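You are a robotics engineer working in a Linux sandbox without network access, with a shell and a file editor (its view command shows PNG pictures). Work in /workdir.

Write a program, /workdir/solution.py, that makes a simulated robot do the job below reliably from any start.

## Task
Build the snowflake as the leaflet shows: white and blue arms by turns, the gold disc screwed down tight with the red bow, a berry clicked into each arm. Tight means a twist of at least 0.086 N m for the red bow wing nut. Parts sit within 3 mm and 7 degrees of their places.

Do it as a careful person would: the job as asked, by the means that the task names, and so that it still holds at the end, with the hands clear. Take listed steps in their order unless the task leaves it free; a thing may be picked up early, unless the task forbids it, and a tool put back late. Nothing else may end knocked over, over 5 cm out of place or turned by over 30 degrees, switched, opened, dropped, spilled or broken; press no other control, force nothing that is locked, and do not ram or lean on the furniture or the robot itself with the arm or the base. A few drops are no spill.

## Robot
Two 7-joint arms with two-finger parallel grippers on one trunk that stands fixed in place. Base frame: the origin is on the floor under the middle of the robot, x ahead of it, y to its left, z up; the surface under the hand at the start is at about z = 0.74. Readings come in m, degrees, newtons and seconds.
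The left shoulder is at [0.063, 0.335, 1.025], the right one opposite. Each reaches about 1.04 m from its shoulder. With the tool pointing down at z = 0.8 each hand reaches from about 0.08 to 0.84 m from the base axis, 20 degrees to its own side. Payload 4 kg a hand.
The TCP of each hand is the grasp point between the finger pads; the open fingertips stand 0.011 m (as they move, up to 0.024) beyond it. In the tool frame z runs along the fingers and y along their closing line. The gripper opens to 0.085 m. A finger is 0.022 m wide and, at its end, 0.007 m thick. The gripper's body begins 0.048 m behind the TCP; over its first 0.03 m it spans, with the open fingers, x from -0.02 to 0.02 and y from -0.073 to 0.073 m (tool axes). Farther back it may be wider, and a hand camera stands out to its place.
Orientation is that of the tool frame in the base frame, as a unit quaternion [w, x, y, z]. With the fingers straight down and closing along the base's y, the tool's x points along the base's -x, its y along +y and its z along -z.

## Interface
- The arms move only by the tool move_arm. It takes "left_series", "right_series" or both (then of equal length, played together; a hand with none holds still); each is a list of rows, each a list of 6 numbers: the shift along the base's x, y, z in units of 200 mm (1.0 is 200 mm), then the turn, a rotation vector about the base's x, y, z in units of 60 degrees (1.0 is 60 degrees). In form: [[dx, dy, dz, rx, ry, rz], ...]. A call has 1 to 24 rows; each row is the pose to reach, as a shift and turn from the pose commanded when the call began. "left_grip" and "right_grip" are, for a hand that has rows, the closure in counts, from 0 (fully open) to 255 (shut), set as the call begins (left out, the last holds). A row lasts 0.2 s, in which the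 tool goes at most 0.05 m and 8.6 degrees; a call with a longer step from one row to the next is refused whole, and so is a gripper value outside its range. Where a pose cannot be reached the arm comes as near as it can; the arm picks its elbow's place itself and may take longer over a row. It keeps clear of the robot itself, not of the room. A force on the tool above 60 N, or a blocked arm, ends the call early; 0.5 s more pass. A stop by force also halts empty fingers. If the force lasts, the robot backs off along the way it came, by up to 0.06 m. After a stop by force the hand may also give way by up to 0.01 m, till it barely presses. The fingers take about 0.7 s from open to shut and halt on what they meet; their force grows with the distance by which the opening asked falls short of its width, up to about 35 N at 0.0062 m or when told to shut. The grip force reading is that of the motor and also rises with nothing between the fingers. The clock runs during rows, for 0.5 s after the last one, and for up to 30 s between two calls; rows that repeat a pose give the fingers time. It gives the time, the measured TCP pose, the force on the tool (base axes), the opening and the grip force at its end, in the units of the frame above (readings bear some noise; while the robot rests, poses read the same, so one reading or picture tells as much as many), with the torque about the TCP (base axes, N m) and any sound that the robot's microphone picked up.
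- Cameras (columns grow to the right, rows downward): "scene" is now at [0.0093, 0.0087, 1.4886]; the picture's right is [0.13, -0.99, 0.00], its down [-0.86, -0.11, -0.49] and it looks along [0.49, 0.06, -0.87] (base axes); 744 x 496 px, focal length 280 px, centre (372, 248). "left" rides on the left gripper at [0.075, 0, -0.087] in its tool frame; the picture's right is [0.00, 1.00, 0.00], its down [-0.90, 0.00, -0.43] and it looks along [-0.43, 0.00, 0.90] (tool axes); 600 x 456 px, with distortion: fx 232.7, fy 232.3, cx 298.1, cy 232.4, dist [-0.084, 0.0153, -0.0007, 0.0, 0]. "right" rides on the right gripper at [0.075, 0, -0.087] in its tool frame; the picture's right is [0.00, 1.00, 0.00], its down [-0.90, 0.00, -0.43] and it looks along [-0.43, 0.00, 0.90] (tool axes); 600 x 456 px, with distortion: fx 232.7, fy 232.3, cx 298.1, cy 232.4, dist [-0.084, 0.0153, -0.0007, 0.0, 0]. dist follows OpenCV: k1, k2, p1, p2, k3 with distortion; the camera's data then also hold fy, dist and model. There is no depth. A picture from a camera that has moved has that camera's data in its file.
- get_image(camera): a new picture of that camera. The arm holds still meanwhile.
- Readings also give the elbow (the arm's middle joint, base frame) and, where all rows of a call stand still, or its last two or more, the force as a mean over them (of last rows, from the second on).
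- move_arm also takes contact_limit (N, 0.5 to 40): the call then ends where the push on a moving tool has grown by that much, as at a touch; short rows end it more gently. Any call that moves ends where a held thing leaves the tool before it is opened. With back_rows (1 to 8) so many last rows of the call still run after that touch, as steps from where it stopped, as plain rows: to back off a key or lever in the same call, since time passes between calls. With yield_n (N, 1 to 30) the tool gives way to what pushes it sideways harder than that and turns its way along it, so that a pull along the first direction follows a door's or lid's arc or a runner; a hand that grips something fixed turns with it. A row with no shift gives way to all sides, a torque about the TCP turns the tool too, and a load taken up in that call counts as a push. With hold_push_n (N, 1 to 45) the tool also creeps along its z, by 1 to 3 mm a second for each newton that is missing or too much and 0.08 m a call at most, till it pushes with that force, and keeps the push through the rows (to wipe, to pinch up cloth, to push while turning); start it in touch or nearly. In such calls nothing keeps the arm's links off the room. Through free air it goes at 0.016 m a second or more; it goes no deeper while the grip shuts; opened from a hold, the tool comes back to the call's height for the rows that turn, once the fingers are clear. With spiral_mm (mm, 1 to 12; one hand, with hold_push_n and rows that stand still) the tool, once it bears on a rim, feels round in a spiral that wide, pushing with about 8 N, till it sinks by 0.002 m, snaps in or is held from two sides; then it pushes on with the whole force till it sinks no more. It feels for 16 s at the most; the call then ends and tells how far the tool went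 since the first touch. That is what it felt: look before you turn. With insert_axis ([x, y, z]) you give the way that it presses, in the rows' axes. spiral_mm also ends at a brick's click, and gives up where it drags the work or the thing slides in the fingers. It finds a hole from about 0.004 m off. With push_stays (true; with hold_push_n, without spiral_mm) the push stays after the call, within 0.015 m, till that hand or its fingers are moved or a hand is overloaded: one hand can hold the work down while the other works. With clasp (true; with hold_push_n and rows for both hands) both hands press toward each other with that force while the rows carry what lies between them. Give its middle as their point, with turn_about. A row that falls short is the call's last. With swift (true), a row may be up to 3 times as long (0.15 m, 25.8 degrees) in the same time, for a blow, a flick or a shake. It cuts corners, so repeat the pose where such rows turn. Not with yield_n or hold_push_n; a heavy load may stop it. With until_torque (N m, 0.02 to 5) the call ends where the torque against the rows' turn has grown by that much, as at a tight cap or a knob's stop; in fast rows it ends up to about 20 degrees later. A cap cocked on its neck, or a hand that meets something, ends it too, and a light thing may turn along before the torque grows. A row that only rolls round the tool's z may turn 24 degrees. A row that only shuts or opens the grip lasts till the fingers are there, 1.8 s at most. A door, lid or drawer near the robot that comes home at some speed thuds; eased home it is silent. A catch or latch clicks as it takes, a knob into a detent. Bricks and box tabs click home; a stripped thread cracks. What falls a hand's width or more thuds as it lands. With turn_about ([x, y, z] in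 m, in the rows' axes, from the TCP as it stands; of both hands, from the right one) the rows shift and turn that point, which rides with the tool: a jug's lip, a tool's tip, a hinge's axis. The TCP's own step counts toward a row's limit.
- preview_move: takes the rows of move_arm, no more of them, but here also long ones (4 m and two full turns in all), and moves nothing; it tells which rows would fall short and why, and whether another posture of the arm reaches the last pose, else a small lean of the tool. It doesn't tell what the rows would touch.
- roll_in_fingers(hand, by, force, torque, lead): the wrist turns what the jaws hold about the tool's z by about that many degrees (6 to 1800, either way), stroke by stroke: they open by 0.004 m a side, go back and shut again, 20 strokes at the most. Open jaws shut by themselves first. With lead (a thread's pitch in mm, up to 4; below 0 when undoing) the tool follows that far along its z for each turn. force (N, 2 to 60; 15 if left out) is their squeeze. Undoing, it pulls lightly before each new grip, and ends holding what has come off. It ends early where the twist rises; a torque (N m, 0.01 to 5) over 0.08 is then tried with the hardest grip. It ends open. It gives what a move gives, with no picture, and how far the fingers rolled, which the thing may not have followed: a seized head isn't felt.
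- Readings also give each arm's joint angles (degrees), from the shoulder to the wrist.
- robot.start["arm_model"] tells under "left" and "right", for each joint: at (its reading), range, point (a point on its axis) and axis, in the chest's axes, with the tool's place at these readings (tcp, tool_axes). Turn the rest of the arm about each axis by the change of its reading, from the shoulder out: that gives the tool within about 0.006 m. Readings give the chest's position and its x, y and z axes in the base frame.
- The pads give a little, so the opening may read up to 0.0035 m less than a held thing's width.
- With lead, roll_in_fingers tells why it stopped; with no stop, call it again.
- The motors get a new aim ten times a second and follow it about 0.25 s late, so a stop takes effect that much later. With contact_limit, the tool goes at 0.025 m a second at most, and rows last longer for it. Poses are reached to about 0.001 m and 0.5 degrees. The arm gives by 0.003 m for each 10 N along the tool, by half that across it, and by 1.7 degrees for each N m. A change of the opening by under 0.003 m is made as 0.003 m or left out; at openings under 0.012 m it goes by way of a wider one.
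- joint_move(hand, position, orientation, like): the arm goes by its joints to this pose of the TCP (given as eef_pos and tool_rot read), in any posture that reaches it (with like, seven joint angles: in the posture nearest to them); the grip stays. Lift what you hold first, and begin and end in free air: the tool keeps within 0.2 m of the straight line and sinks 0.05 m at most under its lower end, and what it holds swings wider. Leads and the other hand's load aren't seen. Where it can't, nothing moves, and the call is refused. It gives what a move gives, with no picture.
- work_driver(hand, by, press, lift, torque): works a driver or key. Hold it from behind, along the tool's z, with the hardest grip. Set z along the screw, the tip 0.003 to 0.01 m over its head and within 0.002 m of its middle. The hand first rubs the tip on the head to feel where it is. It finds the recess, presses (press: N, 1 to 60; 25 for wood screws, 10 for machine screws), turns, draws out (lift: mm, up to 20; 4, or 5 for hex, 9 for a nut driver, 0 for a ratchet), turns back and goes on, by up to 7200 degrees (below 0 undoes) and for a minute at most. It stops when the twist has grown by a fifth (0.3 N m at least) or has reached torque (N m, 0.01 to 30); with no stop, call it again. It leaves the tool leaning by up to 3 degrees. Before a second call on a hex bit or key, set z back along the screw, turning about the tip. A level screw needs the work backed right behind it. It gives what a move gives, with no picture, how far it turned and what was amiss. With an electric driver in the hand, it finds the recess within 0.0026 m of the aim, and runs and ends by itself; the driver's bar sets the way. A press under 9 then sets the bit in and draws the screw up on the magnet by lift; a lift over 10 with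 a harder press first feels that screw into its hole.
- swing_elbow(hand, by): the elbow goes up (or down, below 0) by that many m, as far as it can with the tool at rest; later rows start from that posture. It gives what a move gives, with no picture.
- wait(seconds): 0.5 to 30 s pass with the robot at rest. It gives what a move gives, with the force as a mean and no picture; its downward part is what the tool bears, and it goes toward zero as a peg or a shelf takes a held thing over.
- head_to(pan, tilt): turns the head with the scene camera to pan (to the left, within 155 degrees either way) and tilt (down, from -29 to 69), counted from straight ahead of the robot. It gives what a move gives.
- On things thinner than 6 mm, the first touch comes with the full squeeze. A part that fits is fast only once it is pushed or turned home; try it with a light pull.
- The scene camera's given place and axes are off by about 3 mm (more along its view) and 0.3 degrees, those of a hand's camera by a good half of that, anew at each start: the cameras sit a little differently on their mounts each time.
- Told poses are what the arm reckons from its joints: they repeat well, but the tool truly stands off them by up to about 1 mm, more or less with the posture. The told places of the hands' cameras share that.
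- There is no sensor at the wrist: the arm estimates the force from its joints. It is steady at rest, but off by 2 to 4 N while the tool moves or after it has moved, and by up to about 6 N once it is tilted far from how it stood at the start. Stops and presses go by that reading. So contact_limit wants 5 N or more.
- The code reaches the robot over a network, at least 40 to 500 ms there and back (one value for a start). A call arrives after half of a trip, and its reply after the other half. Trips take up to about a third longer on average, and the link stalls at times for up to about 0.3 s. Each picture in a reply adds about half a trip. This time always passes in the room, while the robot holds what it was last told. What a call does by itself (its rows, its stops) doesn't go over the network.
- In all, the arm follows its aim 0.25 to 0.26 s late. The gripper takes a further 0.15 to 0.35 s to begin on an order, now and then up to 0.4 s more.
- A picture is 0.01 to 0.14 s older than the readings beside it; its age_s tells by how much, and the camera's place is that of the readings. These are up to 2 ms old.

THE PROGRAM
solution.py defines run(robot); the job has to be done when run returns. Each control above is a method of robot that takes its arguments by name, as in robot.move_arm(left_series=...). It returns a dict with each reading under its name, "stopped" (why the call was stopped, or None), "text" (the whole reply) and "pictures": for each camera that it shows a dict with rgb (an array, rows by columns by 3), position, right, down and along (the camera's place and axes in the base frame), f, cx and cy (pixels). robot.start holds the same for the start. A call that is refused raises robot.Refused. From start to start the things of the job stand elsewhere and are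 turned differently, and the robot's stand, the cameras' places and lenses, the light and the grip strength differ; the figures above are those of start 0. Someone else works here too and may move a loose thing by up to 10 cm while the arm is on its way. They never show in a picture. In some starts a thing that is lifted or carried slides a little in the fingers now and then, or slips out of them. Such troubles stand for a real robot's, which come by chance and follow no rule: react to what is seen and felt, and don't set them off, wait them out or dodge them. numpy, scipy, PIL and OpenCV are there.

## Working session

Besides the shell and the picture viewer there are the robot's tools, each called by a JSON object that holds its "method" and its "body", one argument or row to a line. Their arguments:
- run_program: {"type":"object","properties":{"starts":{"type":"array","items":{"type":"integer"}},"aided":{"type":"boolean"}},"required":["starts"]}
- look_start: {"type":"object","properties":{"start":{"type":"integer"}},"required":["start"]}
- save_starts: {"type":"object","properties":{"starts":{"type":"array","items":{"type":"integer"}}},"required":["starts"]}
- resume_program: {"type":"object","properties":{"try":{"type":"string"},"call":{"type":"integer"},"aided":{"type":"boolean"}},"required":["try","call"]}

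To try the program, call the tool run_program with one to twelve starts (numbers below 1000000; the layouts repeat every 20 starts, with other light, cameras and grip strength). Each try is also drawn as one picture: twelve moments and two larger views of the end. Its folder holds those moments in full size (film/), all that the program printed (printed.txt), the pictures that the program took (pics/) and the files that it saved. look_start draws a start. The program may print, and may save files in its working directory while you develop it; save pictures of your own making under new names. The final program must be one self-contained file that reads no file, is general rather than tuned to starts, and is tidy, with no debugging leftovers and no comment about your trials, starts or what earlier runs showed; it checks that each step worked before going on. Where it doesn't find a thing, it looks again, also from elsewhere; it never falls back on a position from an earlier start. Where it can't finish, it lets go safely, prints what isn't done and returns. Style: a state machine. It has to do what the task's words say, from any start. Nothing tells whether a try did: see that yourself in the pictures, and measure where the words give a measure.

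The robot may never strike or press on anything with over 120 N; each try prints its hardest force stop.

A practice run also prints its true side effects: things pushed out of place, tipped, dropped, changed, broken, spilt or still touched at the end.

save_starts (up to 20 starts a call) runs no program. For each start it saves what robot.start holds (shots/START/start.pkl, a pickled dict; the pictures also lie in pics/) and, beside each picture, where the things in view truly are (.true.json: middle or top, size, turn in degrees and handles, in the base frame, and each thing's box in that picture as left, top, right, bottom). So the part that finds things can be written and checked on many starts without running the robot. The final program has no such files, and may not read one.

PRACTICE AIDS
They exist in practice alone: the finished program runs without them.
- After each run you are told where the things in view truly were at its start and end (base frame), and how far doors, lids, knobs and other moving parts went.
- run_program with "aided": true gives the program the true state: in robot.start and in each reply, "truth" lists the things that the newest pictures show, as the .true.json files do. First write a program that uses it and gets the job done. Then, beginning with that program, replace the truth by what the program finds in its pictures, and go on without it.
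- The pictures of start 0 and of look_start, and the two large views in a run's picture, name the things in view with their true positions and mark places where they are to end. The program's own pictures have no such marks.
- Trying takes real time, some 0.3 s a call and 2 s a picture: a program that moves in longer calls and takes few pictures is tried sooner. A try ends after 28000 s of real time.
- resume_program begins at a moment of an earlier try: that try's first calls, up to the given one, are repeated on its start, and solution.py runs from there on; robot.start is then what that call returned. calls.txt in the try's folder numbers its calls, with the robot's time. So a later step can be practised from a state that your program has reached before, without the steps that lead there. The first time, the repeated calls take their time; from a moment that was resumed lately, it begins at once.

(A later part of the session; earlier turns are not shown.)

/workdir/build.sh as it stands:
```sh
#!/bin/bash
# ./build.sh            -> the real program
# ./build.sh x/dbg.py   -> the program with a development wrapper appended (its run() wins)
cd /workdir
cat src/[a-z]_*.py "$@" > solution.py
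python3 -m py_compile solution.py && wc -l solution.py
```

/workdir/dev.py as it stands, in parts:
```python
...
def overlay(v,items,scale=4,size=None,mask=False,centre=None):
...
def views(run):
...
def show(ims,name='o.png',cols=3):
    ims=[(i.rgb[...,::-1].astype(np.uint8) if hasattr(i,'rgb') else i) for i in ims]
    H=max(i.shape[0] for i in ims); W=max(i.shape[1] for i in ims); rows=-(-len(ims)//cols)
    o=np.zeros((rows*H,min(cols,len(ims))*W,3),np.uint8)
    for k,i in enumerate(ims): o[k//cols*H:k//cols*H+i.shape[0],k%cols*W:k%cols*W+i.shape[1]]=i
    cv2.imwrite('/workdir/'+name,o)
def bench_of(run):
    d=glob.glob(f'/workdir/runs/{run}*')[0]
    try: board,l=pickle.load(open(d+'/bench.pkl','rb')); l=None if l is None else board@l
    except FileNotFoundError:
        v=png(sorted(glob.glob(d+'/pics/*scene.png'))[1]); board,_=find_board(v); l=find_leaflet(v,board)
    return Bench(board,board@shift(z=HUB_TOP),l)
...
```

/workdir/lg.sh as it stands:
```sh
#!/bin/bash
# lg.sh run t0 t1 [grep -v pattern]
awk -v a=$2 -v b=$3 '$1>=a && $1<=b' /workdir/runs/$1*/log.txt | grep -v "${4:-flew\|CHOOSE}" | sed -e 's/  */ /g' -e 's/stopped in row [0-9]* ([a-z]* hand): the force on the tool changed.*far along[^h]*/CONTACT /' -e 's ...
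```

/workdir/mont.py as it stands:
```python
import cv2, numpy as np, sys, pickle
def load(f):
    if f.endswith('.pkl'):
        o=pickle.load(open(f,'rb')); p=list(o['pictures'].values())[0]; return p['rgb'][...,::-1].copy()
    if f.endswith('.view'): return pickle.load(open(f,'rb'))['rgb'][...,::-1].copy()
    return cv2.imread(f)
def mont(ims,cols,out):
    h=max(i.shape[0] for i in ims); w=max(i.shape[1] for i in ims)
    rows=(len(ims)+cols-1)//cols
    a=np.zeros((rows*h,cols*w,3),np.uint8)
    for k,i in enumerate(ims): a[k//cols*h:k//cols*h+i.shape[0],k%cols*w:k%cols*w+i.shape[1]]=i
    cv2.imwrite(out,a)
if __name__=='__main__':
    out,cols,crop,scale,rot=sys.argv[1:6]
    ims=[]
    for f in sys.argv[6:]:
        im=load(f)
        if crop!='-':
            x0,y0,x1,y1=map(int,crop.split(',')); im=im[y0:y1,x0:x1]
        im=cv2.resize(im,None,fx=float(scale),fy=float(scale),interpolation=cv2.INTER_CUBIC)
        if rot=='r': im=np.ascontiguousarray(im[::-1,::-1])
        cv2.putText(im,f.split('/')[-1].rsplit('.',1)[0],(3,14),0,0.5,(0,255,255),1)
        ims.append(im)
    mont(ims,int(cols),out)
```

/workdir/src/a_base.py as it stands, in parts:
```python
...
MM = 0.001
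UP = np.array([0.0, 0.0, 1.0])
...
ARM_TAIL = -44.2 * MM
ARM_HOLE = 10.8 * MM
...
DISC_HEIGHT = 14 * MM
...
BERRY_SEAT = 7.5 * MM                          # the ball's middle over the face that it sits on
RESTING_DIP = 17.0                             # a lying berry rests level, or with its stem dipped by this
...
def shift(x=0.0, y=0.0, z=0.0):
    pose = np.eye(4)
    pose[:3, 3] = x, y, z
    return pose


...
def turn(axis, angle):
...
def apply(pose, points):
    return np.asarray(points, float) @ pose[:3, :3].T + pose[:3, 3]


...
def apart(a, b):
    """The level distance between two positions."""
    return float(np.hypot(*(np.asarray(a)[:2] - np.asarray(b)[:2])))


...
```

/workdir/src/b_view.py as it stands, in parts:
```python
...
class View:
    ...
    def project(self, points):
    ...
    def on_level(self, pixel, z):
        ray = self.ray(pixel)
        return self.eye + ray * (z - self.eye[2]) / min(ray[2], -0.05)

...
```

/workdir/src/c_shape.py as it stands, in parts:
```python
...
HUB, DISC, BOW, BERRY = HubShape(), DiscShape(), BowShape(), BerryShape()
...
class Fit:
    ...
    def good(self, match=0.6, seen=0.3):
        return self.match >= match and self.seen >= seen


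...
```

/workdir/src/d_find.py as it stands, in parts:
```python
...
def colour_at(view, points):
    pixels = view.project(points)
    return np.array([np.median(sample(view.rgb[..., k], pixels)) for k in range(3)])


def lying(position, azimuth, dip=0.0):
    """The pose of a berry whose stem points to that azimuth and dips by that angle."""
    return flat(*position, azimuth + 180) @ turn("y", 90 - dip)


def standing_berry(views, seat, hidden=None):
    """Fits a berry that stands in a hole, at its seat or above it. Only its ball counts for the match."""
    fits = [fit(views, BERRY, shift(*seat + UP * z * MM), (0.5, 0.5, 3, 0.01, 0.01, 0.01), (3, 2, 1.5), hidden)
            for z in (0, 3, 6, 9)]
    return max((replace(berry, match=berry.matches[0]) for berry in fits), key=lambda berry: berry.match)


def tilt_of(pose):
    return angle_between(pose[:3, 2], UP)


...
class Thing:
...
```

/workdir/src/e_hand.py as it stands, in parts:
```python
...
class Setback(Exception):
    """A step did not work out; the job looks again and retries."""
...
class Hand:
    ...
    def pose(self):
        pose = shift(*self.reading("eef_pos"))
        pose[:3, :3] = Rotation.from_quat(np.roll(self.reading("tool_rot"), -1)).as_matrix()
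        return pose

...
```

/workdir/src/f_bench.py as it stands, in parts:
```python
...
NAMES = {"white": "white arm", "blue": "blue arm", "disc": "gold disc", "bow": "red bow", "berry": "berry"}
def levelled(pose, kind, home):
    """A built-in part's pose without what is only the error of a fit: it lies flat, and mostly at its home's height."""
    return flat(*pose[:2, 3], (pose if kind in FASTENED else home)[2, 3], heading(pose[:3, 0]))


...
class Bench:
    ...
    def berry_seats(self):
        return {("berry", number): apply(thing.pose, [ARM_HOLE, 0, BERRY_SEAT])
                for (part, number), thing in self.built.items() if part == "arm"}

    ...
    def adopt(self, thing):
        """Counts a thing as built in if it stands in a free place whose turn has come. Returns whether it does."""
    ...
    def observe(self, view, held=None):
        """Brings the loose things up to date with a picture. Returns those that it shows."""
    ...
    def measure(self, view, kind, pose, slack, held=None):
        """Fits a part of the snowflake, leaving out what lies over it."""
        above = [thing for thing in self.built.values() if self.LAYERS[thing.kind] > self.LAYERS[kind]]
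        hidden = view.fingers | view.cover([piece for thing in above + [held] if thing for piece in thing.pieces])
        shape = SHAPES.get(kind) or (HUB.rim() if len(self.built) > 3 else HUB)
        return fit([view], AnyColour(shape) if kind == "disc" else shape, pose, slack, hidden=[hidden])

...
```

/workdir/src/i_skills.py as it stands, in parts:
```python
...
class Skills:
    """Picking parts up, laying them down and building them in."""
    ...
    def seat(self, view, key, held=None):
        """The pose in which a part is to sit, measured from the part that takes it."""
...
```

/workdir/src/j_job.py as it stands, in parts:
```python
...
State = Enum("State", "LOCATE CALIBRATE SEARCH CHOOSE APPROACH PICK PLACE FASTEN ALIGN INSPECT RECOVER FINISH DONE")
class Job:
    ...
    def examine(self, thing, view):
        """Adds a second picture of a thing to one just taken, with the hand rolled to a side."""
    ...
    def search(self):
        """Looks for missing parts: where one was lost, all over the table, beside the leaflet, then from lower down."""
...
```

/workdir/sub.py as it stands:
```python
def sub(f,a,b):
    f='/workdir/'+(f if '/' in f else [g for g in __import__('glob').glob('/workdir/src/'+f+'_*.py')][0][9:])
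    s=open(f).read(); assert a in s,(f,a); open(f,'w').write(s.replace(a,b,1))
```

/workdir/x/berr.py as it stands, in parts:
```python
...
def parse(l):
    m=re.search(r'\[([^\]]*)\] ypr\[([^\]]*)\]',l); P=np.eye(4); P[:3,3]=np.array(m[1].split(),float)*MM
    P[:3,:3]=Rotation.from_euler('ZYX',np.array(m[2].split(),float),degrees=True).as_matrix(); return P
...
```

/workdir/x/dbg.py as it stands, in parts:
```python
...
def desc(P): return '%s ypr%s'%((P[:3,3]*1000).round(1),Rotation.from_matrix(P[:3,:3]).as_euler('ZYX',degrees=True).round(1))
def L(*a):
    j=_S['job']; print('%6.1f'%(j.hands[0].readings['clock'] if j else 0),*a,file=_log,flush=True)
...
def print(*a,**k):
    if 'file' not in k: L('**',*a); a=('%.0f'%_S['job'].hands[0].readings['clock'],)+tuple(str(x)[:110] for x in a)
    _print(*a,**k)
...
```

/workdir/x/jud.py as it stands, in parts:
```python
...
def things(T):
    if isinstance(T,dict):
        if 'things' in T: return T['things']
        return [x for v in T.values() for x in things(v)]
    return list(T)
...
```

```bash
cd /workdir && sed -n 78,101p src/d_find.py; sed -n 140,253p src/d_find.py; cat > x/q9.py <<'EOF'
import sys; sys.path.insert(0,'/workdir'); sys.path.insert(0,'/workdir/x')
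from dev import *
from jud import things
V=views('044_start169'); TS={v:t for n,v,t in pickle.load(open('runs/044_start169/truths.pkl','rb'))}
ims=[]
for i in (156,157,158,159,160):
    b=min((x for x in things(TS[i]) if 'berry' in x['name']),key=lambda x:apart(x['centre'],[.338,-.069])); print(i,b['centre'],b['tilt'])
    ims.append(overlay(V[i],[],4,90,centre=V[i].project(np.array([[.338,-.069,.777]]))[0]))
show(ims,cols=5)
EOF
./py x/q9.py
```

```text
    return upright if leaflet.good(0.55, 0.5) else None


def colour_at(view, points):
    pixels = view.project(points)
    return np.array([np.median(sample(view.rgb[..., k], pixels)) for k in range(3)])


def lying(position, azimuth, dip=0.0):
    """The pose of a berry whose stem points to that azimuth and dips by that angle."""
    return flat(*position, azimuth + 180) @ turn("y", 90 - dip)


def standing_berry(views, seat, hidden=None):
    """Fits a berry that stands in a hole, at its seat or above it. Only its ball counts for the match."""
    fits = [fit(views, BERRY, shift(*seat + UP * z * MM), (0.5, 0.5, 3, 0.01, 0.01, 0.01), (3, 2, 1.5), hidden)
            for z in (0, 3, 6, 9)]
    return max((replace(berry, match=berry.matches[0]) for berry in fits), key=lambda berry: berry.match)


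def tilt_of(pose):
    return angle_between(pose[:3, 2], UP)


            thing = Thing(kind, pose, np.linalg.norm(pose[:3, 3] - self.view.eye))
            if not any(thing.same_as(other) for other in things):
                things.append(thing)
        return things

    def again(self, thing):
        """Fits a thing whose pose is roughly known."""
        yaw = heading(thing.pose[:3, 0])
        if thing.kind == "berry":
            return self.berry(self.view.project(thing.position))
        if thing.kind == "bow":
            return self.bow(apply(thing.pose, [0, 0, BOW_HEIGHT / 2]), yaw)
        return self.resting(thing.kind, [flat(*thing.position, yaw), thing.pose], self.HEIGHTS[thing.kind])

    def resting(self, kind, guesses, height):
        """Fits a part whose origin is height over one of the levels round about. Near a step it may also lean."""
        pixel, spin_slack = self.view.project(guesses[0][:3, 3]), 0.01 if kind == "disc" else 8.0
        levels = self.bench.levels(guesses[0][:3, 3], 25 * MM if kind == "bow" else 50 * MM)
        starts = [placed(guess, self.view.on_level(pixel, level + height)) for guess in guesses for level in levels]
        options = dict(hidden=self.hidden, reaches=(6, 4, 3, 2, 1.5))
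        level = best_fit(self.views, SHAPES[kind], starts[:len(levels)], (5, 5, 0.4, 0.7, 0.7, spin_slack), **options)
        if len(levels) == 1 and len(self.views) == 1:
            return level
        leaning = best_fit(self.views, SHAPES[kind], starts, (5, 5, 4, 10, 10, spin_slack), **options)
        return leaning if leaning.match > level.match + 0.04 else level

    def arms(self):
        found = []
        for kind, shape in ARMS.items():
            for guess in self.top.spot(shape.fixed_edges[0], range(0, 360, 8), 0.33, 30 * MM, 8):
                red, _, blue = colour_at(self.view, apply(guess, np.outer([-30, -20, -10, 0, 20, 30], [MM, 0, 0])))
                if (blue - red > 0.2 * (blue + red)) == (kind == "blue"):
                    arm = self.resting(kind, [guess], ARM_THICK)
                    if arm.good(0.55, 0.6):
                        found.append((arm.match, kind, arm.pose))
        return [(kind, pose) for match, kind, pose in found if not any(
            better > match and apart(pose[:3, 3], other[:3, 3]) < 22 * MM for better, _, other in found)]

    def discs(self):
        guesses = self.top.spot(circle_edges(DISC_RADIUS, 0, GOLD, 60), [0], 0.4, 50 * MM, 2)
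        fits = [self.resting("disc", [guess], 0.0) for guess in guesses]
        return [("disc", disc.pose) for disc in fits if disc.good(0.5, 0.5)][:1]

    def red_things(self):
        view, level = self.view, self.top.points[0, 0, 2]
        red, glare = view.channel(RED), view.channel(PINK)
        mask = (red > 22) & ((red > 0.4 * view.channel(WHITE)) | (glare > 12)) & (self.hidden[0] == 0)
        count, labels = cv2.connectedComponents(mask.astype(np.uint8))
        found = []
        for label in range(1, count):
            pixels = np.argwhere(labels == label)[:, ::-1]
            middle = view.on_level(pixels.mean(0), level)
            radius = BALL_RADIUS * view.focal[0] / ((middle - view.eye) @ view.axes[:, 2])
            balls = len(pixels) / (np.pi * radius ** 2) * (unit(middle - view.eye) @ view.axes[:, 2])
            if not 0.35 < balls < 7 or not self.top.covers(middle):
                continue
            if balls > 1.6:
                spread = np.cov(np.array([view.on_level(p, level)[:2] for p in pixels[::len(pixels) // 60 + 1]]).T)
                bow = self.bow(middle, heading(np.linalg.eigh(spread)[1][:, 1]))
                if bow.good(0.55, 0.6):
                    found.append(("bow", bow.pose))
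                    pixels = pixels[view.shows(pixels, view.cover(Thing("bow", bow.pose).pieces))]
            found += [("berry", berry.pose) for berry in map(self.berry, self.ball_centres(pixels, radius))
                      if berry.good(0.5, 0.5)]
        return found

    def ball_centres(self, pixels, radius):
        """The middles of the round patches of that radius that make up a blob."""
        mask = np.zeros_like(self.hidden[0])
        mask[pixels[:, 1], pixels[:, 0]] = 1
        depth = cv2.GaussianBlur(cv2.distanceTransform(mask, cv2.DIST_L2, 5), (0, 0), radius / 5)
        centres = []
        while depth.max() > 0.45 * radius:
            centres.append(cv2.minMaxLoc(depth)[3])
            cv2.circle(depth, centres[-1], int(1.6 * radius), 0, -1)
        return centres

    def bow(self, middle, yaw):
        """The bow on its foot, on a side or on its head."""
        fits = []
        for roll, handicap in ((0, 0.0), (90, 0.03), (-90, 0.03), (180, 0.06)):
            pose = flat(*middle, yaw) @ turn("x", roll) @ shift(z=-BOW_HEIGHT / 2)
            bow = self.resting("bow", [pose], pose[2, 3] - middle[2] + BOW_HEIGHT / 2)
            fits.append((bow.match - handicap, bow))
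        return max(fits, key=lambda option: option[0])[1]

    def berry(self, pixel):
        """A berry that stands in the rack or in an arm, or lies or stands on one of the levels round about.

        The match that is returned is that of its ball.
        """
        view, bench, fits = self.view, self.bench, []
        options = dict(reaches=(3, 2, 1.5), hidden=self.hidden)
        in_rack = view.on_level(pixel, bench.board[2, 3] + RACK_TOP + BERRY_SEAT)
        if bench.over_rack(in_rack):
            berry = fit(self.views, BERRY, shift(*in_rack), (3, 3, 0.3, 0.01, 0.01, 0.01), **options)
            fits.append((berry.matches[0] + 0.7, berry))
        for seat in bench.berry_seats().values():
            if apart(view.on_level(pixel, seat[2] + 4 * MM), seat) < 8 * MM:
                berry = standing_berry(self.views, seat, self.hidden)
                fits.append((berry.match + 0.7, berry))
        for level in bench.levels(in_rack, 20 * MM):
            ball = view.on_level(pixel, level + STEM_TIP)
            if level in bench.levels(ball, 1 * MM):
                berry = fit(self.views, BERRY, shift(*ball), (3, 3, 0.4, 0.01, 0.01, 0.01), **options)
                fits.append((berry.matches[0] + 0.5, berry))
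            ball = view.on_level(pixel, level + BALL_RADIUS)
            for dip, handicap in ((0, 0.0), (RESTING_DIP, 0.0), (-35, 0.25)) * (level in bench.levels(ball, 3 * MM)):
                poses = [lying(ball, azimuth, dip) for azimuth in range(0, 360, 8)]
                scores = np.mean([contrast(each, BERRY.flanks, poses) for each in self.views], 0)
                berry = fit(self.views, BERRY, poses[scores.argmax()], (3, 3, 0.4, 2, 2, 10), **options)
                fits.append((sum(berry.matches) + 0.2 * scores.max() - handicap, berry))
        best = max(fits, key=lambda option: option[0], default=(0, Fit(np.eye(4), 0, 0, [0, 0])))[1]
        return replace(best, match=best.matches[0])
156 [0.339, -0.069, 0.773] 0
157 [0.339, -0.069, 0.773] 0
158 [0.339, -0.069, 0.773] 0
159 [0.339, -0.069, 0.773] 0
160 [0.338, -0.068, 0.774] 0
```

View /workdir/o.png

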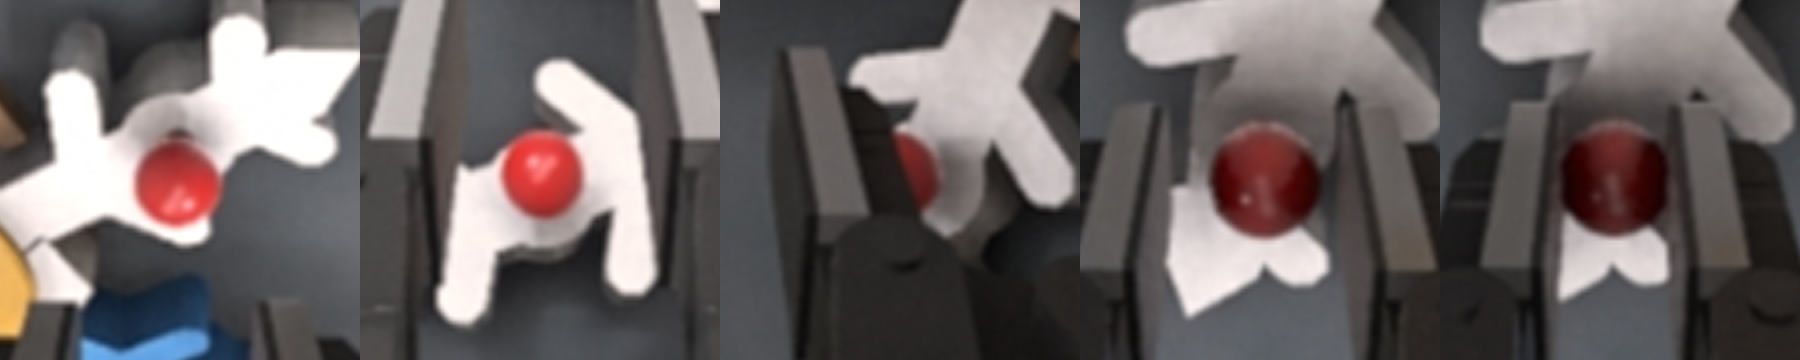

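```bash
cd /workdir && grep -n "class BerryShape" -A42 src/c_shape.py; sed -n 3,14p src/c_shape.py; cat > x/wood.py <<'EOF'
import sys,re; sys.path.insert(0,'/workdir'); sys.path.insert(0,'/workdir/x')
from dev import *
from berr import parse
from multiprocessing import Pool
def wood(view,pose):
    r,g,b=colour_at(view,apply(pose,np.outer([14,15.5,17],[0,0,-MM]))); return (g+4)/(b+4) if r>g else 0
def one(d):
    try: V=views(d.split('/')[-1])
    except Exception as e: return [],[]
    pos,neg=[],[]; i=None; seat=None
    for l in open(d+'/log.txt'):
        if ' look ' in l: i=int(l.split()[2])
        if " seat ('berry'" in l: seat=parse(l)
        if " sight ('berry'" in l and 'None' not in l:
            off=parse(l); p=(seat@off)[:3,3]; v=V[i]
            neg.append((max(wood(v,lying(p,a,dip)) for a in range(0,360,10) for dip in (0,17)),d[-12:],i,off[2,3]*1e3))
        if 'revised berry' in l:
            P=parse(l)
            if tilt_of(P)>60: pos.append(([round(float(wood(V[k],P)),2) for k in (i-1,i)],d[-12:],i))
    return pos,neg
if __name__=='__main__':
    ds=[d for p in sys.argv[1:] for d in sorted(glob.glob(f'/workdir/runs/{p}_*')) if '044_start169' not in d]
    with Pool() as p: R=p.map(one,ds,1)
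    pos=[x for r in R for x in r[0]]; neg=[x for r in R for x in r[1]]
    A=np.array([x[0] for x in pos]); print(len(pos),'first',np.percentile(A[:,0],[1,5,10,25,50]),'best',np.percentile(A.max(1),[1,5,10,25,50]))
    print(sorted(pos,key=lambda x:max(x[0]))[:12])
    low=[x for x in neg if x[3]<2.5]; print(len(low),np.percentile([x[0] for x in low],[50,90,99,100])); print([(round(float(a),2),b,c,round(z,1)) for a,b,c,z in sorted(low)[-12:]])
    high=[x for x in neg if x[3]>=2.5]; print(len(high),np.percentile([x[0] for x in high],[50,90,99,100]))
    pickle.dump((pos,neg),open('/tmp/wood.pkl','wb'))
EOF
time ./py x/wood.py 033 036 039 042 044
```

```text
158:class BerryShape(Shape):
159-    """The origin lies in the middle of the ball, and the stem runs along -z."""
160-
161-    def __init__(self):
162-        lifts = np.radians(np.arange(-75, 90, 30))
163-        ball = np.vstack([ring(BALL_RADIUS * np.cos(a), BALL_RADIUS * np.sin(a), 12) for a in lifts])
164-        self.stem = np.vstack([ring(STEM_RADIUS, -BERRY_SEAT, 16), ring(STEM_RADIUS, 1.4 * MM - STEM_TIP, 16),
165-                               ring(STEM_RADIUS - 1.1 * MM, -STEM_TIP, 16)])
166-        self.pieces = [ball, self.stem]
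167-        sides = np.repeat([[0, 1.0, 0], [0, -1.0, 0]], 5, 0)
168-        depths = np.tile(np.linspace(10.5 * MM, STEM_TIP - 1.5 * MM, 5), 2)
169-        self.flanks = Edges(sides * STEM_RADIUS - np.outer(depths, UP), np.tile(UP, (10, 1)), sides, WOOD)
170-
171-    def edges(self, eye):
172-        way, distance = unit(eye), np.linalg.norm(eye)
173-        radial = apply(turn_onto(UP, way + 1e-6), ring(1.0, 0.0, 48))
174-        lean = BALL_RADIUS / distance
175-        outward = radial * np.sqrt(1 - lean ** 2) + way * lean
176-        ball = Edges(outward * BALL_RADIUS, np.cross(way, radial), outward, RED)
177-        stem = outline_seen_from(eye, [self.stem], WOOD, 0.6 * MM)
178-        sight = unit(stem.points - eye)
179-        off_ball = np.linalg.norm(np.cross(sight, eye), axis=1) > BALL_RADIUS + 0.8 * MM
180-        return [ball.where(outward[:, 2] > -0.55), stem.where(off_ball & (stem.points[:, 2] < -9.5 * MM))]
181-
182-
183-class BoardShape(Shape):
184-    """The work board with its berry rack; the origin lies on the top face under the hub."""
185-
186-    def __init__(self):
187-        self.fixed_edges = [outline_edges(rectangle(*BOARD_BOX), 0, DARK, 12 * MM)]
188-        self.pieces = [box(*BOARD_BOX, -BOARD_THICK, 0), box(*RACK_BOX, 0, RACK_TOP)]
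189-
190-
191-class LeafletShape(Shape):
192-    """A card that leans back on a stand with open sides; the origin lies in the middle of its foot, x to its back."""
193-
194-    def __init__(self):
195-        depth, width, height = LEAFLET_SIZE
196-        foot, run = shift(-depth / 2, 0, 5 * MM), [LEAFLET_LEAN, height - 5 * MM]
197-        corners = rectangle(0, np.hypot(*run), -width / 2, width / 2)
198-        face, lean = outline_edges(corners, 0, WHITE, 10 * MM), turn("y", -heading(run))
199-        self.fixed_edges = [Edges(apply(foot @ lean, face.points), apply(lean, face.along),
200-                                  apply(lean, face.outward), WHITE)]
# Colour mixes that are high on a part and fall across its edge.
WHITE = (0.34, 0.33, 0.33)
BLUE = (-0.7, 0.0, 1.0)
GOLD = (0.6, 0.4, -1.0)
RED = (1.0, -1.25, 0.25)
PINK = (0.4, -1.4, 1.0)
WOOD = (0.2, 0.8, -0.9)
DARK = (-0.34, -0.33, -0.33)
ANY = None          # a step in any colour, either way


@dataclass
720 first [1.3 1.4 1.4 1.5 1.6] best [1.4 1.4 1.5 1.5 1.6]
[([0.0, 0.0], '044_start174', 157), ([0.0, 1.27], '039_start152', 141), ([1.3, 1.25], '042_start159', 160), ([0.0, 1.31], '039_start152', 177), ([1.34, 1.33], '039_start152', 151), ([1.33, 1.36], '039_start150', 149), ([1.37, 1.36], '033_start109', 106), ([1.36, 1.37], '039_start152', 170), ([1.37, 1.35], '044_start172', 123), ([1.38, 1.33], '039_start152', 184), ([1.36, 1.39], '033_start104', 117), ([1.38, 1.39], '/033_start92', 123)]
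845 [1.  1.1 1.2 1.2]
[(1.15, '042_start170', 135, np.float64(-0.9)), (1.15, '036_start137', 104, np.float64(0.6)), (1.15, '036_start137', 154, np.float64(1.4)), (1.15, '042_start155', 99, np.float64(-0.6)), (1.15, '/033_start96', 119, np.float64(-1.3)), (1.15, '036_start137', 155, np.float64(1.6)), (1.16, '042_start155', 124, np.float64(1.6)), (1.16, '044_start167', 194, np.float64(1.0)), (1.17, '042_start163', 120, np.float64(0.8)), (1.17, '/033_start96', 173, np.float64(0.4)), (1.18, '042_start155', 125, np.float64(1.9)), (1.2, '036_start124', 97, np.float64(0.1))]
55 [0.  1.1 1.1 1.1]
real	0m22.556s
user	0m41.490s
sys	0m0.967s
```

```bash
cd /workdir && grep -n "look 15[5-9] " -A2 runs/044_start174/log.txt | cut -c1-190; cat > x/q10.py <<'EOF'
import sys; sys.path.insert(0,'/workdir'); sys.path.insert(0,'/workdir/x')
from dev import *
from berr import parse
ims=[]
for run,i in (('044_start174',157),('039_start152',141),('042_start159',160),('039_start152',177)):
    V=views(run); L=open(f'runs/{run}/log.txt').read().split('\n'); k=next(n for n,l in enumerate(L) if f' look {i} ' in l); P=parse(L[k+1])
    for j in (i-1,i):
        ims.append(overlay(V[j],[(BERRY,P)],3,70)); print(run,j,colour_at(V[j],apply(P,np.outer([14,15.5,17],[0,0,-MM]))))
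show(ims,cols=8)
EOF
./py x/q10.py
```

```text
649: 783.2   look 155 call 653 left [387.  114.3 831.8] ypr[-126.2   20.   179.7] gap 0.0337
650- 783.2    saw ber[392, 117, 757]t73 missing []
651- 783.2 CHOOSE call 653 cpu 64
--
656: 796.1   look 156 call 659 right [404.9 110.  822.5] ypr[146.3 -54.9 179.8] gap 0.0236
657- 796.1    saw ber[391, 117, 757]t73 missing []
658- 800.3    flew right [403.6 110.  822.6] ypr[  78.3  -28.2 -131.2] [ 17.  69. -27.  63. -24.  77.  69.]
659: 800.3   look 157 call 662 right [404.2 109.5 822.6] ypr[  78.3  -28.2 -131.1] gap 0.0236
660- 800.3    revised berry [391.3 116.8 756.7] ypr[-33.3  73.   -0.2] t73 m 1.00 [1.   0.98]
661- 800.3   plan berry [391.3 116.8 756.7] ypr[-33.3  73.   -0.2] d0.18 right cost 1.7 g0.0 key ('berry', 5) tool [402.4 109.6 773. ] ypr[146.9 -55.  180. ] place [ 418.  -120.4  774.5] ypr
--
665: 806.5   look 158 call 667 right [403.4 108.7 773.2] ypr[147.  -55.1 179.7] gap 0.0236
666- 808.5    grip 12.0 -> 15.1 16.3
667: 808.5   look 159 call 670 right [402.6 110.  773.7] ypr[146.8 -54.4 180. ] gap 0.0151
668- 808.5    held [-5.2  0.1 19.7] ypr[-180.   -17.7  180. ] m 0.86 [0.69 1.  ]
669- 809.9   look 160 call 672 right [403.1 110.4 823.4] ypr[146.8 -54.4 180. ] gap 0.0151
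044_start174 156 [255. 255. 196.]
044_start174 157 [37.2 37.3 37.1]
039_start152 140 [230.1 232.  176.1]
039_start152 141 [132.1 129.8 101.5]
042_start159 159 [255. 254. 195.]
042_start159 160 [30.3 30.2 23.4]
039_start152 176 [231.2 231.5 176.4]
039_start152 177 [204.7 201.7 153. ]
```

View /workdir/o.png

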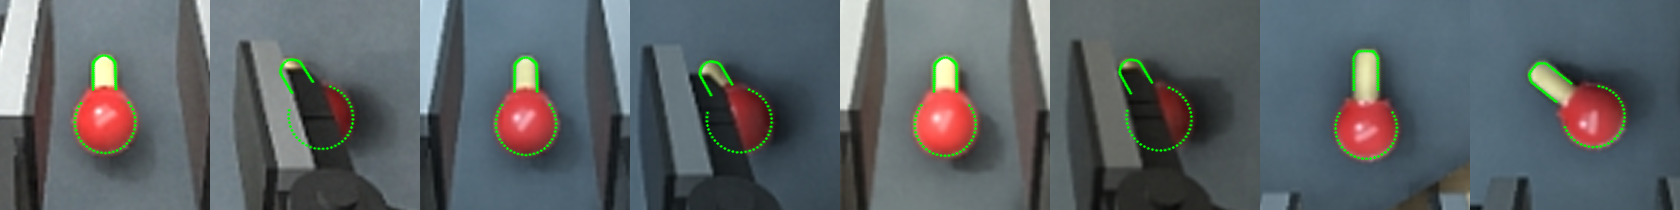

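```bash
cd /workdir && for mode in 0 1; do sed -e "s/; return (g+4)\/(b+4) if r>g else 0/\/(grey(view) if $mode else 1); return (g+4)\/(b+4) if r>.85*g else 0/" -e "s/^def wood/def grey(v):\n    if not hasattr(v,'grey'): c=np.median(v.rgb[v.fingers>0],0)+.5; c=v.rgb[v.fingers>0].mean(0); v.grey=c\/c.mean()\n    return v.grey\ndef wood/" x/wood.py > x/wood2.py; ./py - <<'EOF' 
import re
s=open('/workdir/x/wood2.py').read().replace('[1,5,10,25,50]','[0.3,1,5,25,50]').replace("from berr import parse","from berr import parse\nnp.set_printoptions(precision=3)").replace('[:12]','[:6]').replace('[-12:]])','[-4:]])')
open('/workdir/x/wood2.py','w').write(s)
EOF
./py x/wood2.py 033 036 039 042 044; done
```

```text
720 first [1.3   1.344 1.41  1.49  1.56 ] best [1.31 1.37 1.43 1.51 1.58]
[([1.3, 1.25], '042_start159', 160), ([1.3, 1.01], '044_start174', 157), ([1.31, 1.27], '039_start152', 141), ([1.31, 1.31], '039_start152', 177), ([1.34, 1.33], '039_start152', 151), ([1.33, 1.36], '039_start150', 149)]
845 [1.013 1.098 1.151 1.202]
[(1.17, '042_start163', 120, np.float64(0.8)), (1.17, '/033_start96', 173, np.float64(0.4)), (1.18, '042_start155', 125, np.float64(1.9)), (1.2, '036_start124', 97, np.float64(0.1))]
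55 [1.003 1.096 1.128 1.139]
720 first [1.262 1.3   1.36  1.44  1.49 ] best [1.293 1.33  1.38  1.46  1.51 ]
[([1.25, 1.19], '042_start159', 160), ([1.27, 0.97], '044_start174', 157), ([1.29, 1.27], '036_start124', 117), ([1.3, 1.31], '/033_start92', 123), ([1.31, 1.31], '036_start123', 135), ([1.29, 1.31], '042_start170', 120)]
845 [0.953 1.01  1.053 1.072]
[(1.06, '039_start152', 236, np.float64(-0.3)), (1.06, '039_start152', 236, np.float64(-0.5)), (1.06, '036_start124', 97, np.float64(0.1)), (1.07, '039_start152', 100, np.float64(0.5))]
55 [0.95  1.013 1.041 1.05 ]
```

```bash
cd /workdir && grep -H "   seat ('berry\|   seat ('bow" runs/03[369]_*/log.txt runs/04[24]_*/log.txt | grep -v 044_start169 | awk '{m=$(NF-2); s=$NF; if (m<0.5||s<0.2) print $1,$2,$4,$5,m,s}' | cut -c6- | sort -k5 -n | head -20; grep -h "   seat ('berry\|   seat ('bow" runs/03[369]_*/log.txt runs/04[24]_*/log.txt | wc -l; W=200 ./lg.sh 044_start175 195 250 | grep -v held; W=200 ./lg.sh 044_start166 195 225
```

```text
036_start121/log.txt: 597.6 ('berry', 1) 0.11 0.48
036_start121/log.txt: 596.5 ('berry', 1) 0.14 0.45
036_start121/log.txt: 607.1 ('berry', 1) 0.18 0.58
036_start121/log.txt: 595.4 ('berry', 1) 0.20 0.60
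3083
 196.1 look 31 call 124 right [456.6 -334.6 832.4] ypr[0.1 -0.1 179.8] gap 0.0568
 196.1 saw whi[457, -336, 767]t0 blu[457, -406, 767]t0 dis[566, -292, 750]t1 bow[544, -414, 749]t0 missing []
 200.4 look 32 call 127 right [456.9 -334.6 832. ] ypr[-55.1 0. 179.8] gap 0.0568
 200.4 revised white [457.1 -336. 766.7] ypr[-0.2 0.1 0. ] t0 m 0.97 [0.98 0.88]
 200.4 plan white [457.1 -336. 766.7] ypr[-0.2 0.1 0. ] d0.17 right cost 4.0 g3.2 key ('arm', 4) tool [457.1 -336. 781.7] ypr[-0.2 0.1 -180. ] place [443.4 -159.6 767. ] ypr[-119.8 0. 0. ]
 200.4 PICK call 127 cpu 20
 206.6 sink 28.6 of 28.0 [0.3 -0.6 0.4] None 
 206.6 look 33 call 131 right [457. -335.6 781.1] ypr[-0.4 0.1 179.8] gap 0.0568
 208.2 grip 48.0 -> 47.9 1.2
 209.5 grip 45.0 -> 44.5 1.3
 211.1 look 34 call 135 right [456.4 -336.6 831.4] ypr[-0.3 0. 179.9] gap 0.0445
 211.1 PLACE call 135 cpu 20
 216.5 look 35 call 138 right [444. -160.3 810.9] ypr[-119.6 0.3 179.9] gap 0.0445
 216.5 seat ('arm', 4) [443.9 -161. 767. ] ypr[-120.3 0. 0. ] m 0.99 seen 0.23
 218.0 look 36 call 140 right [444.3 -160.7 801.4] ypr[-119.6 0.3 179.9] gap 0.0445
 218.0 seat ('arm', 4) [443.9 -161. 767. ] ypr[-120.3 0. 0. ] m 0.93 seen 0.15
 221.0 sink 19.1 of 19.5 [-0.9 0.1 0.9] None 
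 222.5 grip 57.0 -> 57.1 0.1
 224.1 look 37 call 145 right [444.4 -160.3 832.2] ypr[-119.5 0.3 179.9] gap 0.0571
 224.1 seat ('arm', 4) [444.8 -160.6 767. ] ypr[-119.9 0. 0. ] m 0.77 seen 0.62
 224.1 sight ('arm', 4) [2.1 2.2 10.3] ypr[0.8 11.5 -9.2] m 0.86 seen 1.00
 224.1 look 38 call 146 right [444.3 -160.2 832.1] ypr[-119.5 0.3 179.9] gap 0.0571
 224.1 seat ('arm', 4) [444.8 -160.6 767. ] ypr[-119.8 0. 0. ] m 0.86 seen 0.54
 224.1 sight ('arm', 4) [2.2 2.2 10.3] ypr[0.9 11.3 -8.9] m 0.82 seen 1.00
 224.1 look 39 call 147 right [444.3 -160.3 832. ] ypr[-119.5 0.3 179.9] gap 0.0571
 224.1 seat ('arm', 4) [444.9 -160.7 767. ] ypr[-119.9 0. 0. ] m 0.85 seen 0.54
 224.1 sight ('arm', 4) [2.1 2.1 10.4] ypr[0.9 11.5 -9.2] m 0.83 seen 1.00
 224.1 ** place: the arm does not sit in its slot
 224.1 RECOVER call 147 cpu 21
 226.1 look 40 call 149 right [444.4 -160.6 835.1] ypr[-119.5 0.4 179.9] gap 0.0571
 226.1 saw whi[446, -164, 778]t17 dis[566, -292, 750]t1 missing []
 226.1 plan white [445.6 -164. 778.3] ypr[-118.9 12.7 -10.6] d0.16 right cost 0.7 g0.0 key ('arm', 4) tool [446. -165.7 784. ] ypr[61.1 -12.7 -169.4] place [444.9 -160.7 767. ] ypr[-119.9 0. 0. ]
 226.1 APPROACH call 149 cpu 21
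 234.6 look 41 call 153 right [445.4 -165.8 834.3] ypr[60.8 -12.9 -169.5] gap 0.0571
 234.6 saw whi[446, -164, 777]t17 dis[566, -292, 750]t1 missing []
 239.2 look 42 call 156 right [445.6 -165.2 834.3] ypr[7.2 1.2 -163.5] gap 0.0571
 239.2 revised white [445.8 -163.8 776.6] ypr[-118.7 12.8 -10.3] t16 m 0.92 [0.92 0.91]
 239.2 plan white [445.8 -163.8 776.6] ypr[-118.7 12.8 -10.3] d0.16 right cost 0.3 g0.0 key ('arm', 4) tool [446.1 -165.5 782.4] ypr[61.3 -12.8 -169.7] place [444.9 -160.7 767. ] ypr[-119.9 0. 0. ]
 239.2 PICK call 156 cpu 23
 245.5 sink 27.4 of 28.0 [0.9 0.4 -0.4] None 
 245.5 look 43 call 160 right [445.8 -165.5 782.5] ypr[61.2 -12.8 -169.6] gap 0.0571
 247.2 grip 48.0 -> 48.4 0.7
 249.8 grip 45.0 -> 44.0 1.8
 198.5 sink 28.5 of 28.0 [0.1 2.3 -0.4] None 
 198.5 look 34 call 128 right [457.6 15.9 781.8] ypr[179.8 0.2 179.7] gap 0.0564
 200.2 grip 48.0 -> 47.7 0.4
 201.6 grip 45.0 -> 45.2 1.0
 203.1 look 35 call 132 right [457.5 16.1 832.3] ypr[179.7 0.3 179.6] gap 0.0445
 203.1 ** pick: the white arm is not to be seen in the fingers
 203.1 RECOVER call 132 cpu 22
 204.5 ** recover: the right hand fell short: stopped in row 1 (right hand): the held thing left the tool; the commanded pose is now the measured one
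 204.5 RECOVER call 133 cpu 22
 205.5 look 36 call 135 right [457.4 15.9 835.1] ypr[179.7 0.3 179.7] gap 0.0445
 205.5 saw whi[457, 15, 767]t0 blu[457, 85, 767]t0 ber[408, 197, 757]t91 missing []
 205.5 plan white [457.4 15.4 767.1] ypr[8.8 0.1 -0.1] d0.17 right cost 4.0 g3.2 key ('arm', 4) tool [457.4 15.4 782.1] ypr[8.8 0.1 179.9] place [443.5 -210.4 767. ] ypr[-119.9 0. 0. ]
 205.5 APPROACH call 135 cpu 23
 214.4 look 37 call 139 right [456.9 14.4 832.7] ypr[8.9 0. 179.9] gap 0.0564
 214.4 saw whi[458, 15, 767]t0 blu[458, 85, 767]t0 ber[577, 85, 770]t0 ber[549, 85, 757]t90 ber[408, 196, 757]t90 missing []
 219.2 look 38 call 142 right [456.3 15.6 832.8] ypr[-46.4 -0.1 -180. ] gap 0.0564
 219.2 revised white [458. 15.2 766.6] ypr[8.9 0. -0. ] t0 m 0.98 [0.99 0.91]
 219.2 plan white [458. 15.2 766.6] ypr[8.9 0. -0. ] d0.17 right cost 3.6 g3.2 key ('arm', 4) tool [458. 15.2 781.6] ypr[8.9 0. 180. ] place [443.5 -210.4 767. ] ypr[-119.9 0. 0. ]
 219.2 PICK call 142 cpu 24
```

```bash
cd /workdir && W=170 ./lg.sh 036_start121 592 640 | grep -v "held\|look"; grep -n "^def fit" -A48 src/c_shape.py; grep -n "^def best_fit" -A12 src/c_shape.py
```

```text
 592.7 PLACE call 460 cpu 43
 595.4 seat ('berry', 1) [618.2 -30.4 774.5] ypr[0. 0. 0.] m 0.20 seen 0.60
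 596.5 seat ('berry', 1) [618.2 -30.4 774.5] ypr[0. 0. 0.] m 0.14 seen 0.45
 597.6 seat ('berry', 1) [618.2 -30.4 774.5] ypr[0. 0. 0.] m 0.11 seen 0.48
 601.0 sink 5.6 of 10.0 [-2.6 0.8 6.9] None 
 601.0 ** place: the berry's stem does not find the hole
 601.0 RECOVER call 469 cpu 43
 603.1 saw ber[774, 136, 748]t72 ber[721, 96, 757]t90 missing ['berry']
 603.1 PLACE call 472 cpu 45
 607.1 seat ('berry', 1) [618.2 -30.4 774.5] ypr[0. 0. 0.] m 0.18 seen 0.58
 608.2 seat ('berry', 1) [622.2 -34.8 774.5] ypr[0. 0. 0.] m 0.93 seen 0.57
 609.4 seat ('berry', 1) [622.1 -34.7 774.7] ypr[0. 0. 0.] m 0.96 seen 0.40
 611.5 sink 7.9 of 10.0 [-0.2 0.6 4.7] None 
 615.6 push 8.1 22 N True [623.3 -35.5 794. ] ypr[-60. -0.6 -179.2] peak [7, 10, 9, 10, 4]
 616.9 grip 24.0 -> 23.5 0.1
 618.3 seat ('berry', 1) [623.7 -35.8 774.8] ypr[0. 0. 0.] m 0.84 seen 0.76
 618.3 sight ('berry', 1) [-0.3 -0.2 -0.4] ypr[0. 0. 0.] m 1.00 seen 1.00
 618.3 plan berry [721.2 96.1 756.6] ypr[174.9 89.7 -167. ] d0.17 left cost 3.1 g2.0 key None tool [719. 96.8 776.7] ypr[-18.1 -15. 180. ] place [628.8 99.2 757.3] ypr[-9
 618.3 APPROACH call 488 cpu 48
 624.2 saw ber[775, 136, 748]t72 ber[755, 202, 748]t73 ber[722, 95, 757]t89 ber[716, 214, 757]t93 missing []
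 628.9 revised berry [721.5 95.4 756.4] ypr[-21.4 89.2 -3.4] t89 m 1.00 [1. 1.]
 628.9 plan berry [721.5 95.4 756.4] ypr[-21.4 89.2 -3.4] d0.18 left cost 2.7 g2.0 key None tool [719.4 96.1 776.5] ypr[-18. -15. 180.] place [628.8 99.2 757.3] ypr[-120.
 628.9 PICK call 494 cpu 51
 635.9 sink 29.6 of 28.0 [-0.4 1.3 1.4] None heard: snap
 638.9 grip 12.0 -> 15.2 17.4
267:def fit(views, shape, start, slack, reaches=(6, 4, 2.5, 1.5), hidden=None, prior=None):
268-    """Moves a shape from the pose start till its edges lie on those of the pictures.
269-
270-    slack tells how far the pose may lie from prior (start, if there is none): in mm along the
271-    base axes and in degrees about them. hidden holds a mask for each view, else the fingers hide.
272-    """
273-    pose, bloom = start.copy(), 0.0
274-    prior = start if prior is None else prior
275-    stiffness = 1 / np.r_[slack, 0.15] ** 2
276-    hidden = hidden or [None] * len(views)
277-    for reach in reaches:
278-        found, total = [], 0
279-        for view, mask in zip(views, hidden):
280-            for edges in shape.edges(apply(inverse(pose), view.eye)):
281-                found.append(search_edges(view, edges, pose, reach, mask))
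282-                total += len(edges.points)
283-        jacobian, offsets = (np.vstack(part) for part in zip(*found))
284-        if len(offsets) < 8:
285-            return Fit(pose, 0.0, 0.0, [0.0] * len(found))
286-        gone = np.r_[(pose - prior)[:3, 3] / MM, turn_between(prior, pose), 0.0]
287-        step = np.r_[np.zeros(6), bloom]
288-        for width in np.geomspace(reach * 0.6, max(reach * 0.2, 0.35), 6):
289-            misses = offsets - (jacobian @ step)[:, None]
290-            miss = misses[np.arange(len(misses)), abs(misses).argmin(1)]
291-            weight = (abs(miss) < 100) / (1 + (miss / width) ** 2) ** 2 / max(width, 0.6) ** 2
292-            normal = jacobian.T @ (jacobian * weight[:, None]) + np.diag(stiffness)
293-            step += np.linalg.solve(normal, jacobian.T @ (weight * miss) - stiffness * (gone + step))
294-        pose = placed(spin(step[3:6]) @ pose, pose[:3, 3] + step[:3] * MM)
295-        bloom = step[6]
296-    hit = abs(offsets - (jacobian @ step)[:, None]).min(1) < 0.7
297-    count = len(found) // len(views)
298-    group = np.repeat(np.arange(len(found)) % count, [len(part[1]) for part in found])
299-    matches = np.bincount(group, hit, count) / np.maximum(np.bincount(group, minlength=count), 1)
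300-    return Fit(pose, float(hit.mean()), len(hit) / total, list(matches))
301-
302-
303-def best_fit(views, shape, starts, slack, **options):
304-    fits = [fit(views, shape, start, slack, **options) for start in starts]
305-    return max(fits, key=lambda f: f.match * np.sqrt(f.seen))
306-
307-
303:def best_fit(views, shape, starts, slack, **options):
304-    fits = [fit(views, shape, start, slack, **options) for start in starts]
305-    return max(fits, key=lambda f: f.match * np.sqrt(f.seen))
306-
307-
```

```bash
cd /workdir && cp -r src old/src_044 && cat > x/p14.py <<'EOF'
import sys; sys.path.insert(0,'/workdir')
from sub import sub
sub('d', '''def tilt_of(pose):
''', '''def shows_stem(view, poses):
    """Whether a hand's picture shows wood where a berry in one of these poses has its stem.

    The grey of the fingers tells the colour of the light.
    """
    grey, stem = view.rgb[view.fingers > 0].mean(0), np.outer([14, 15.5, 17], -UP * MM)
    red, green, blue = np.array([colour_at(view, apply(pose, stem)) * grey.mean() / grey + 4 for pose in poses]).T
    return bool(np.any((red > 0.85 * green) & (green > 1.17 * blue)))


def tilt_of(pose):
''')
sub('d', '''        The match that is returned is that of its ball.
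''', '''        One at an arm's hole stands in it, unless its stem is to be seen. The match is that of its ball.
''')
sub('d', '''        for seat in bench.berry_seats().values():
            if apart(view.on_level(pixel, seat[2] + 4 * MM), seat) < 8 * MM:
                berry = standing_berry(self.views, seat, self.hidden)
                fits.append((berry.match + 0.7, berry))
''', '')
sub('d', '''        best = max(fits, key=lambda option: option[0], default=(0, Fit(''', '''        for seat in bench.berry_seats().values():
            if apart(view.on_level(pixel, seat[2] + 4 * MM), seat) < 8 * MM:
                fits = [option for option in fits if any(shows_stem(each, [option[1].pose]) for each in self.views)]
                berry = standing_berry(self.views, seat, self.hidden)
                fits.append((berry.match + 0.7, berry))
        best = max(fits, key=lambda option: option[0], default=(0, Fit(''')
sub('f', '''            thing.pose = seen.pose

''', '''            thing.pose = seen.pose
            if self.adopt(thing):
                self.loose.remove(thing)

''')
sub('j', '''        if old.thing not in self.bench.observe(view):
            self.lost_at = old.thing.position
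            if old.thing in self.bench.loose:
                self.bench.loose.remove(old.thing)
            return State.CHOOSE
        self.examine(old.thing, view)
''', '''        if old.thing in self.bench.observe(view):
            self.examine(old.thing, view)
        elif old.thing in self.bench.loose:
            self.bench.loose.remove(old.thing)
        if old.thing not in self.bench.loose:
            self.lost_at = old.thing.position
            return State.CHOOSE
''')
sub('i', '''            base, slack, offset = bench.built["disc", 0], (2, 2, 0.1, 0.1, 0.1, 0.01), (0, 0, DISC_HEIGHT)
        else:
            base, slack, offset = bench.built["arm", key[1]], (2, 2, 0.7, 1, 1.5, 3), (ARM_HOLE, 0, BERRY_SEAT)
        seen = bench.measure(view, base.kind, base.pose, slack, held)
        if not seen.good(0.5, 0.2):
            return shift(*apply(base.pose, offset))
        base.pose = levelled(seen.pose, base.kind, base.pose)
        return shift(*apply(seen.pose, offset))
''', '''            base, slack, offset = bench.built["disc", 0], (2, 2, 0.1, 0.1, 0.1, 0.01), (0, 0, DISC_HEIGHT)
            starts = [base.pose]
        else:
            base, slack, offset = bench.built["arm", key[1]], (2, 2, 0.7, 1, 1.5, 3), (ARM_HOLE, 0, BERRY_SEAT)
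            starts = [base.pose @ shift(ARM_TAIL) @ turn("z", swing) @ shift(-ARM_TAIL) for swing in (0, 5, -5)]
        gone = True
        for start in starts:
            seen = bench.measure(view, base.kind, start, slack, held)
            if seen.good(0.5, 0.2):
                base.pose = levelled(seen.pose, base.kind, base.pose)
                return shift(*apply(seen.pose, offset))
            gone = gone and seen.match < 0.25 and seen.seen > 0.4
        if gone:
            raise Setback(f"the {NAMES[base.kind]} has left its place")
        return shift(*apply(base.pose, offset))
''')
sub('i', '''            seen = standing_berry([view], seat[:3, 3])
''', '''            seen = standing_berry([view], seat[:3, 3])
            toppled = product(range(0, 360, 10), (0, RESTING_DIP))
            if shows_stem(view, [lying(seen.pose[:3, 3], azimuth, dip) for azimuth, dip in toppled]):
                return None, seat
''')
EOF
python3 x/p14.py && ./build.sh x/dbg.py && awk 'length>120{print FILENAME": "FNR": "length}' src/*.py; cat > x/q11.py <<'EOF'
import sys,re; sys.path.insert(0,'/workdir'); sys.path.insert(0,'/workdir/x')
from dev import *
from berr import parse
def flake(run,upto):
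    B=bench_of(run); off=None
    for l in open(glob.glob(f'runs/{run}*')[0]+'/log.txt'):
        if ' look ' in l and int(l.split()[2])>=upto: break
        m=re.search(r"seat \('(\w+)', (\d)\)",l)
        if m: seat=parse(l)
        m=re.search(r"sight \('(\w+)', (\d)\) \[",l)
        if m:
            key=(m[1],int(m[2])); kind=m[1] if m[1]!='arm' else ('white','blue')[key[1]%2]
            B.built[key]=Thing(kind,levelled(seat@parse(l),kind,seat))
    return B
if __name__=='__main__':
    V=views('044_start169')
    for i in (156,157,158,159):
        B=flake('044_start169',156); print(i,seen(B,V[i]),('berry',4) in B.built and desc(B.built['berry',4].pose))
    S=Skills(B,None)
    for i in (159,162,163):
        try: print(i,desc(S.seat(V[i],('berry',5 if i>160 else 4))))
        except Setback as e: print(i,e)
    V=views('036_start121')
    for i in (97,98,99):
        B=flake('036_start121',97); print(i,desc(Skills(B,None).seat(V[i],('berry',1))))
EOF
./py x/q11.py; grep -n "ber\[[0-9]*, -*[0-9]*, 77[3-9]\]t[789]" runs/0{33,36,39,42,44}_*/log.txt | grep -v start169 | cut -c1-150
```

```text
2367 solution.py
156  [338.2 -68.4 778. ] rv[-0.  0.  0.]
157 ber[445, 231, 757]t88 [337.6 -68.2 777.2] rv[-0.  0.  0.]
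158  False
159  [338.2 -69.6 776.5] rv[-0.  0.  0.]
159 [338.6 -68.4 774.5] rv[0. 0. 0.]
162 the blue arm has left its place
163 the blue arm has left its place
97 [622.2 -35.  774.7] rv[0. 0. 0.]
98 [622.2 -35.  774.7] rv[0. 0. 0.]
99 [622.3 -34.9 774.8] rv[0. 0. 0.]
runs/033_start111/log.txt:617:1015.6    saw ber[491, -79, 775]t75 missing []
runs/036_start123/log.txt:708: 976.9    saw ber[338, -116, 775]t71 missing []
runs/039_start141/log.txt:478: 618.6    saw ber[662, -100, 775]t88 missing []
runs/039_start151/log.txt:515: 767.3    saw ber[565, -96, 775]t73 missing []
runs/039_start151/log.txt:522: 780.2    saw ber[565, 149, 757]t90 ber[662, 129, 757]t90 ber[701, 78, 759]t0 ber[668, 77, 757]t90 ber[578, 54, 757]t72 
runs/042_start162/log.txt:505: 688.3    saw ber[492, 118, 775]t73 missing []
runs/044_start166/log.txt:699: 988.0    saw ber[441, -219, 775]t73 missing []
runs/044_start167/log.txt:771:1140.0    saw ber[522, -118, 775]t73 missing []
runs/044_start167/log.txt:799:1185.2    saw ber[522, -119, 775]t90 missing []
runs/044_start168/log.txt:565: 723.3    saw ber[610, -49, 775]t90 missing []
runs/044_start175/log.txt:741:1039.2    saw ber[443, -169, 775]t72 missing []
runs/044_start176/log.txt:636: 807.1    saw ber[344, -171, 775]t72 missing []
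```

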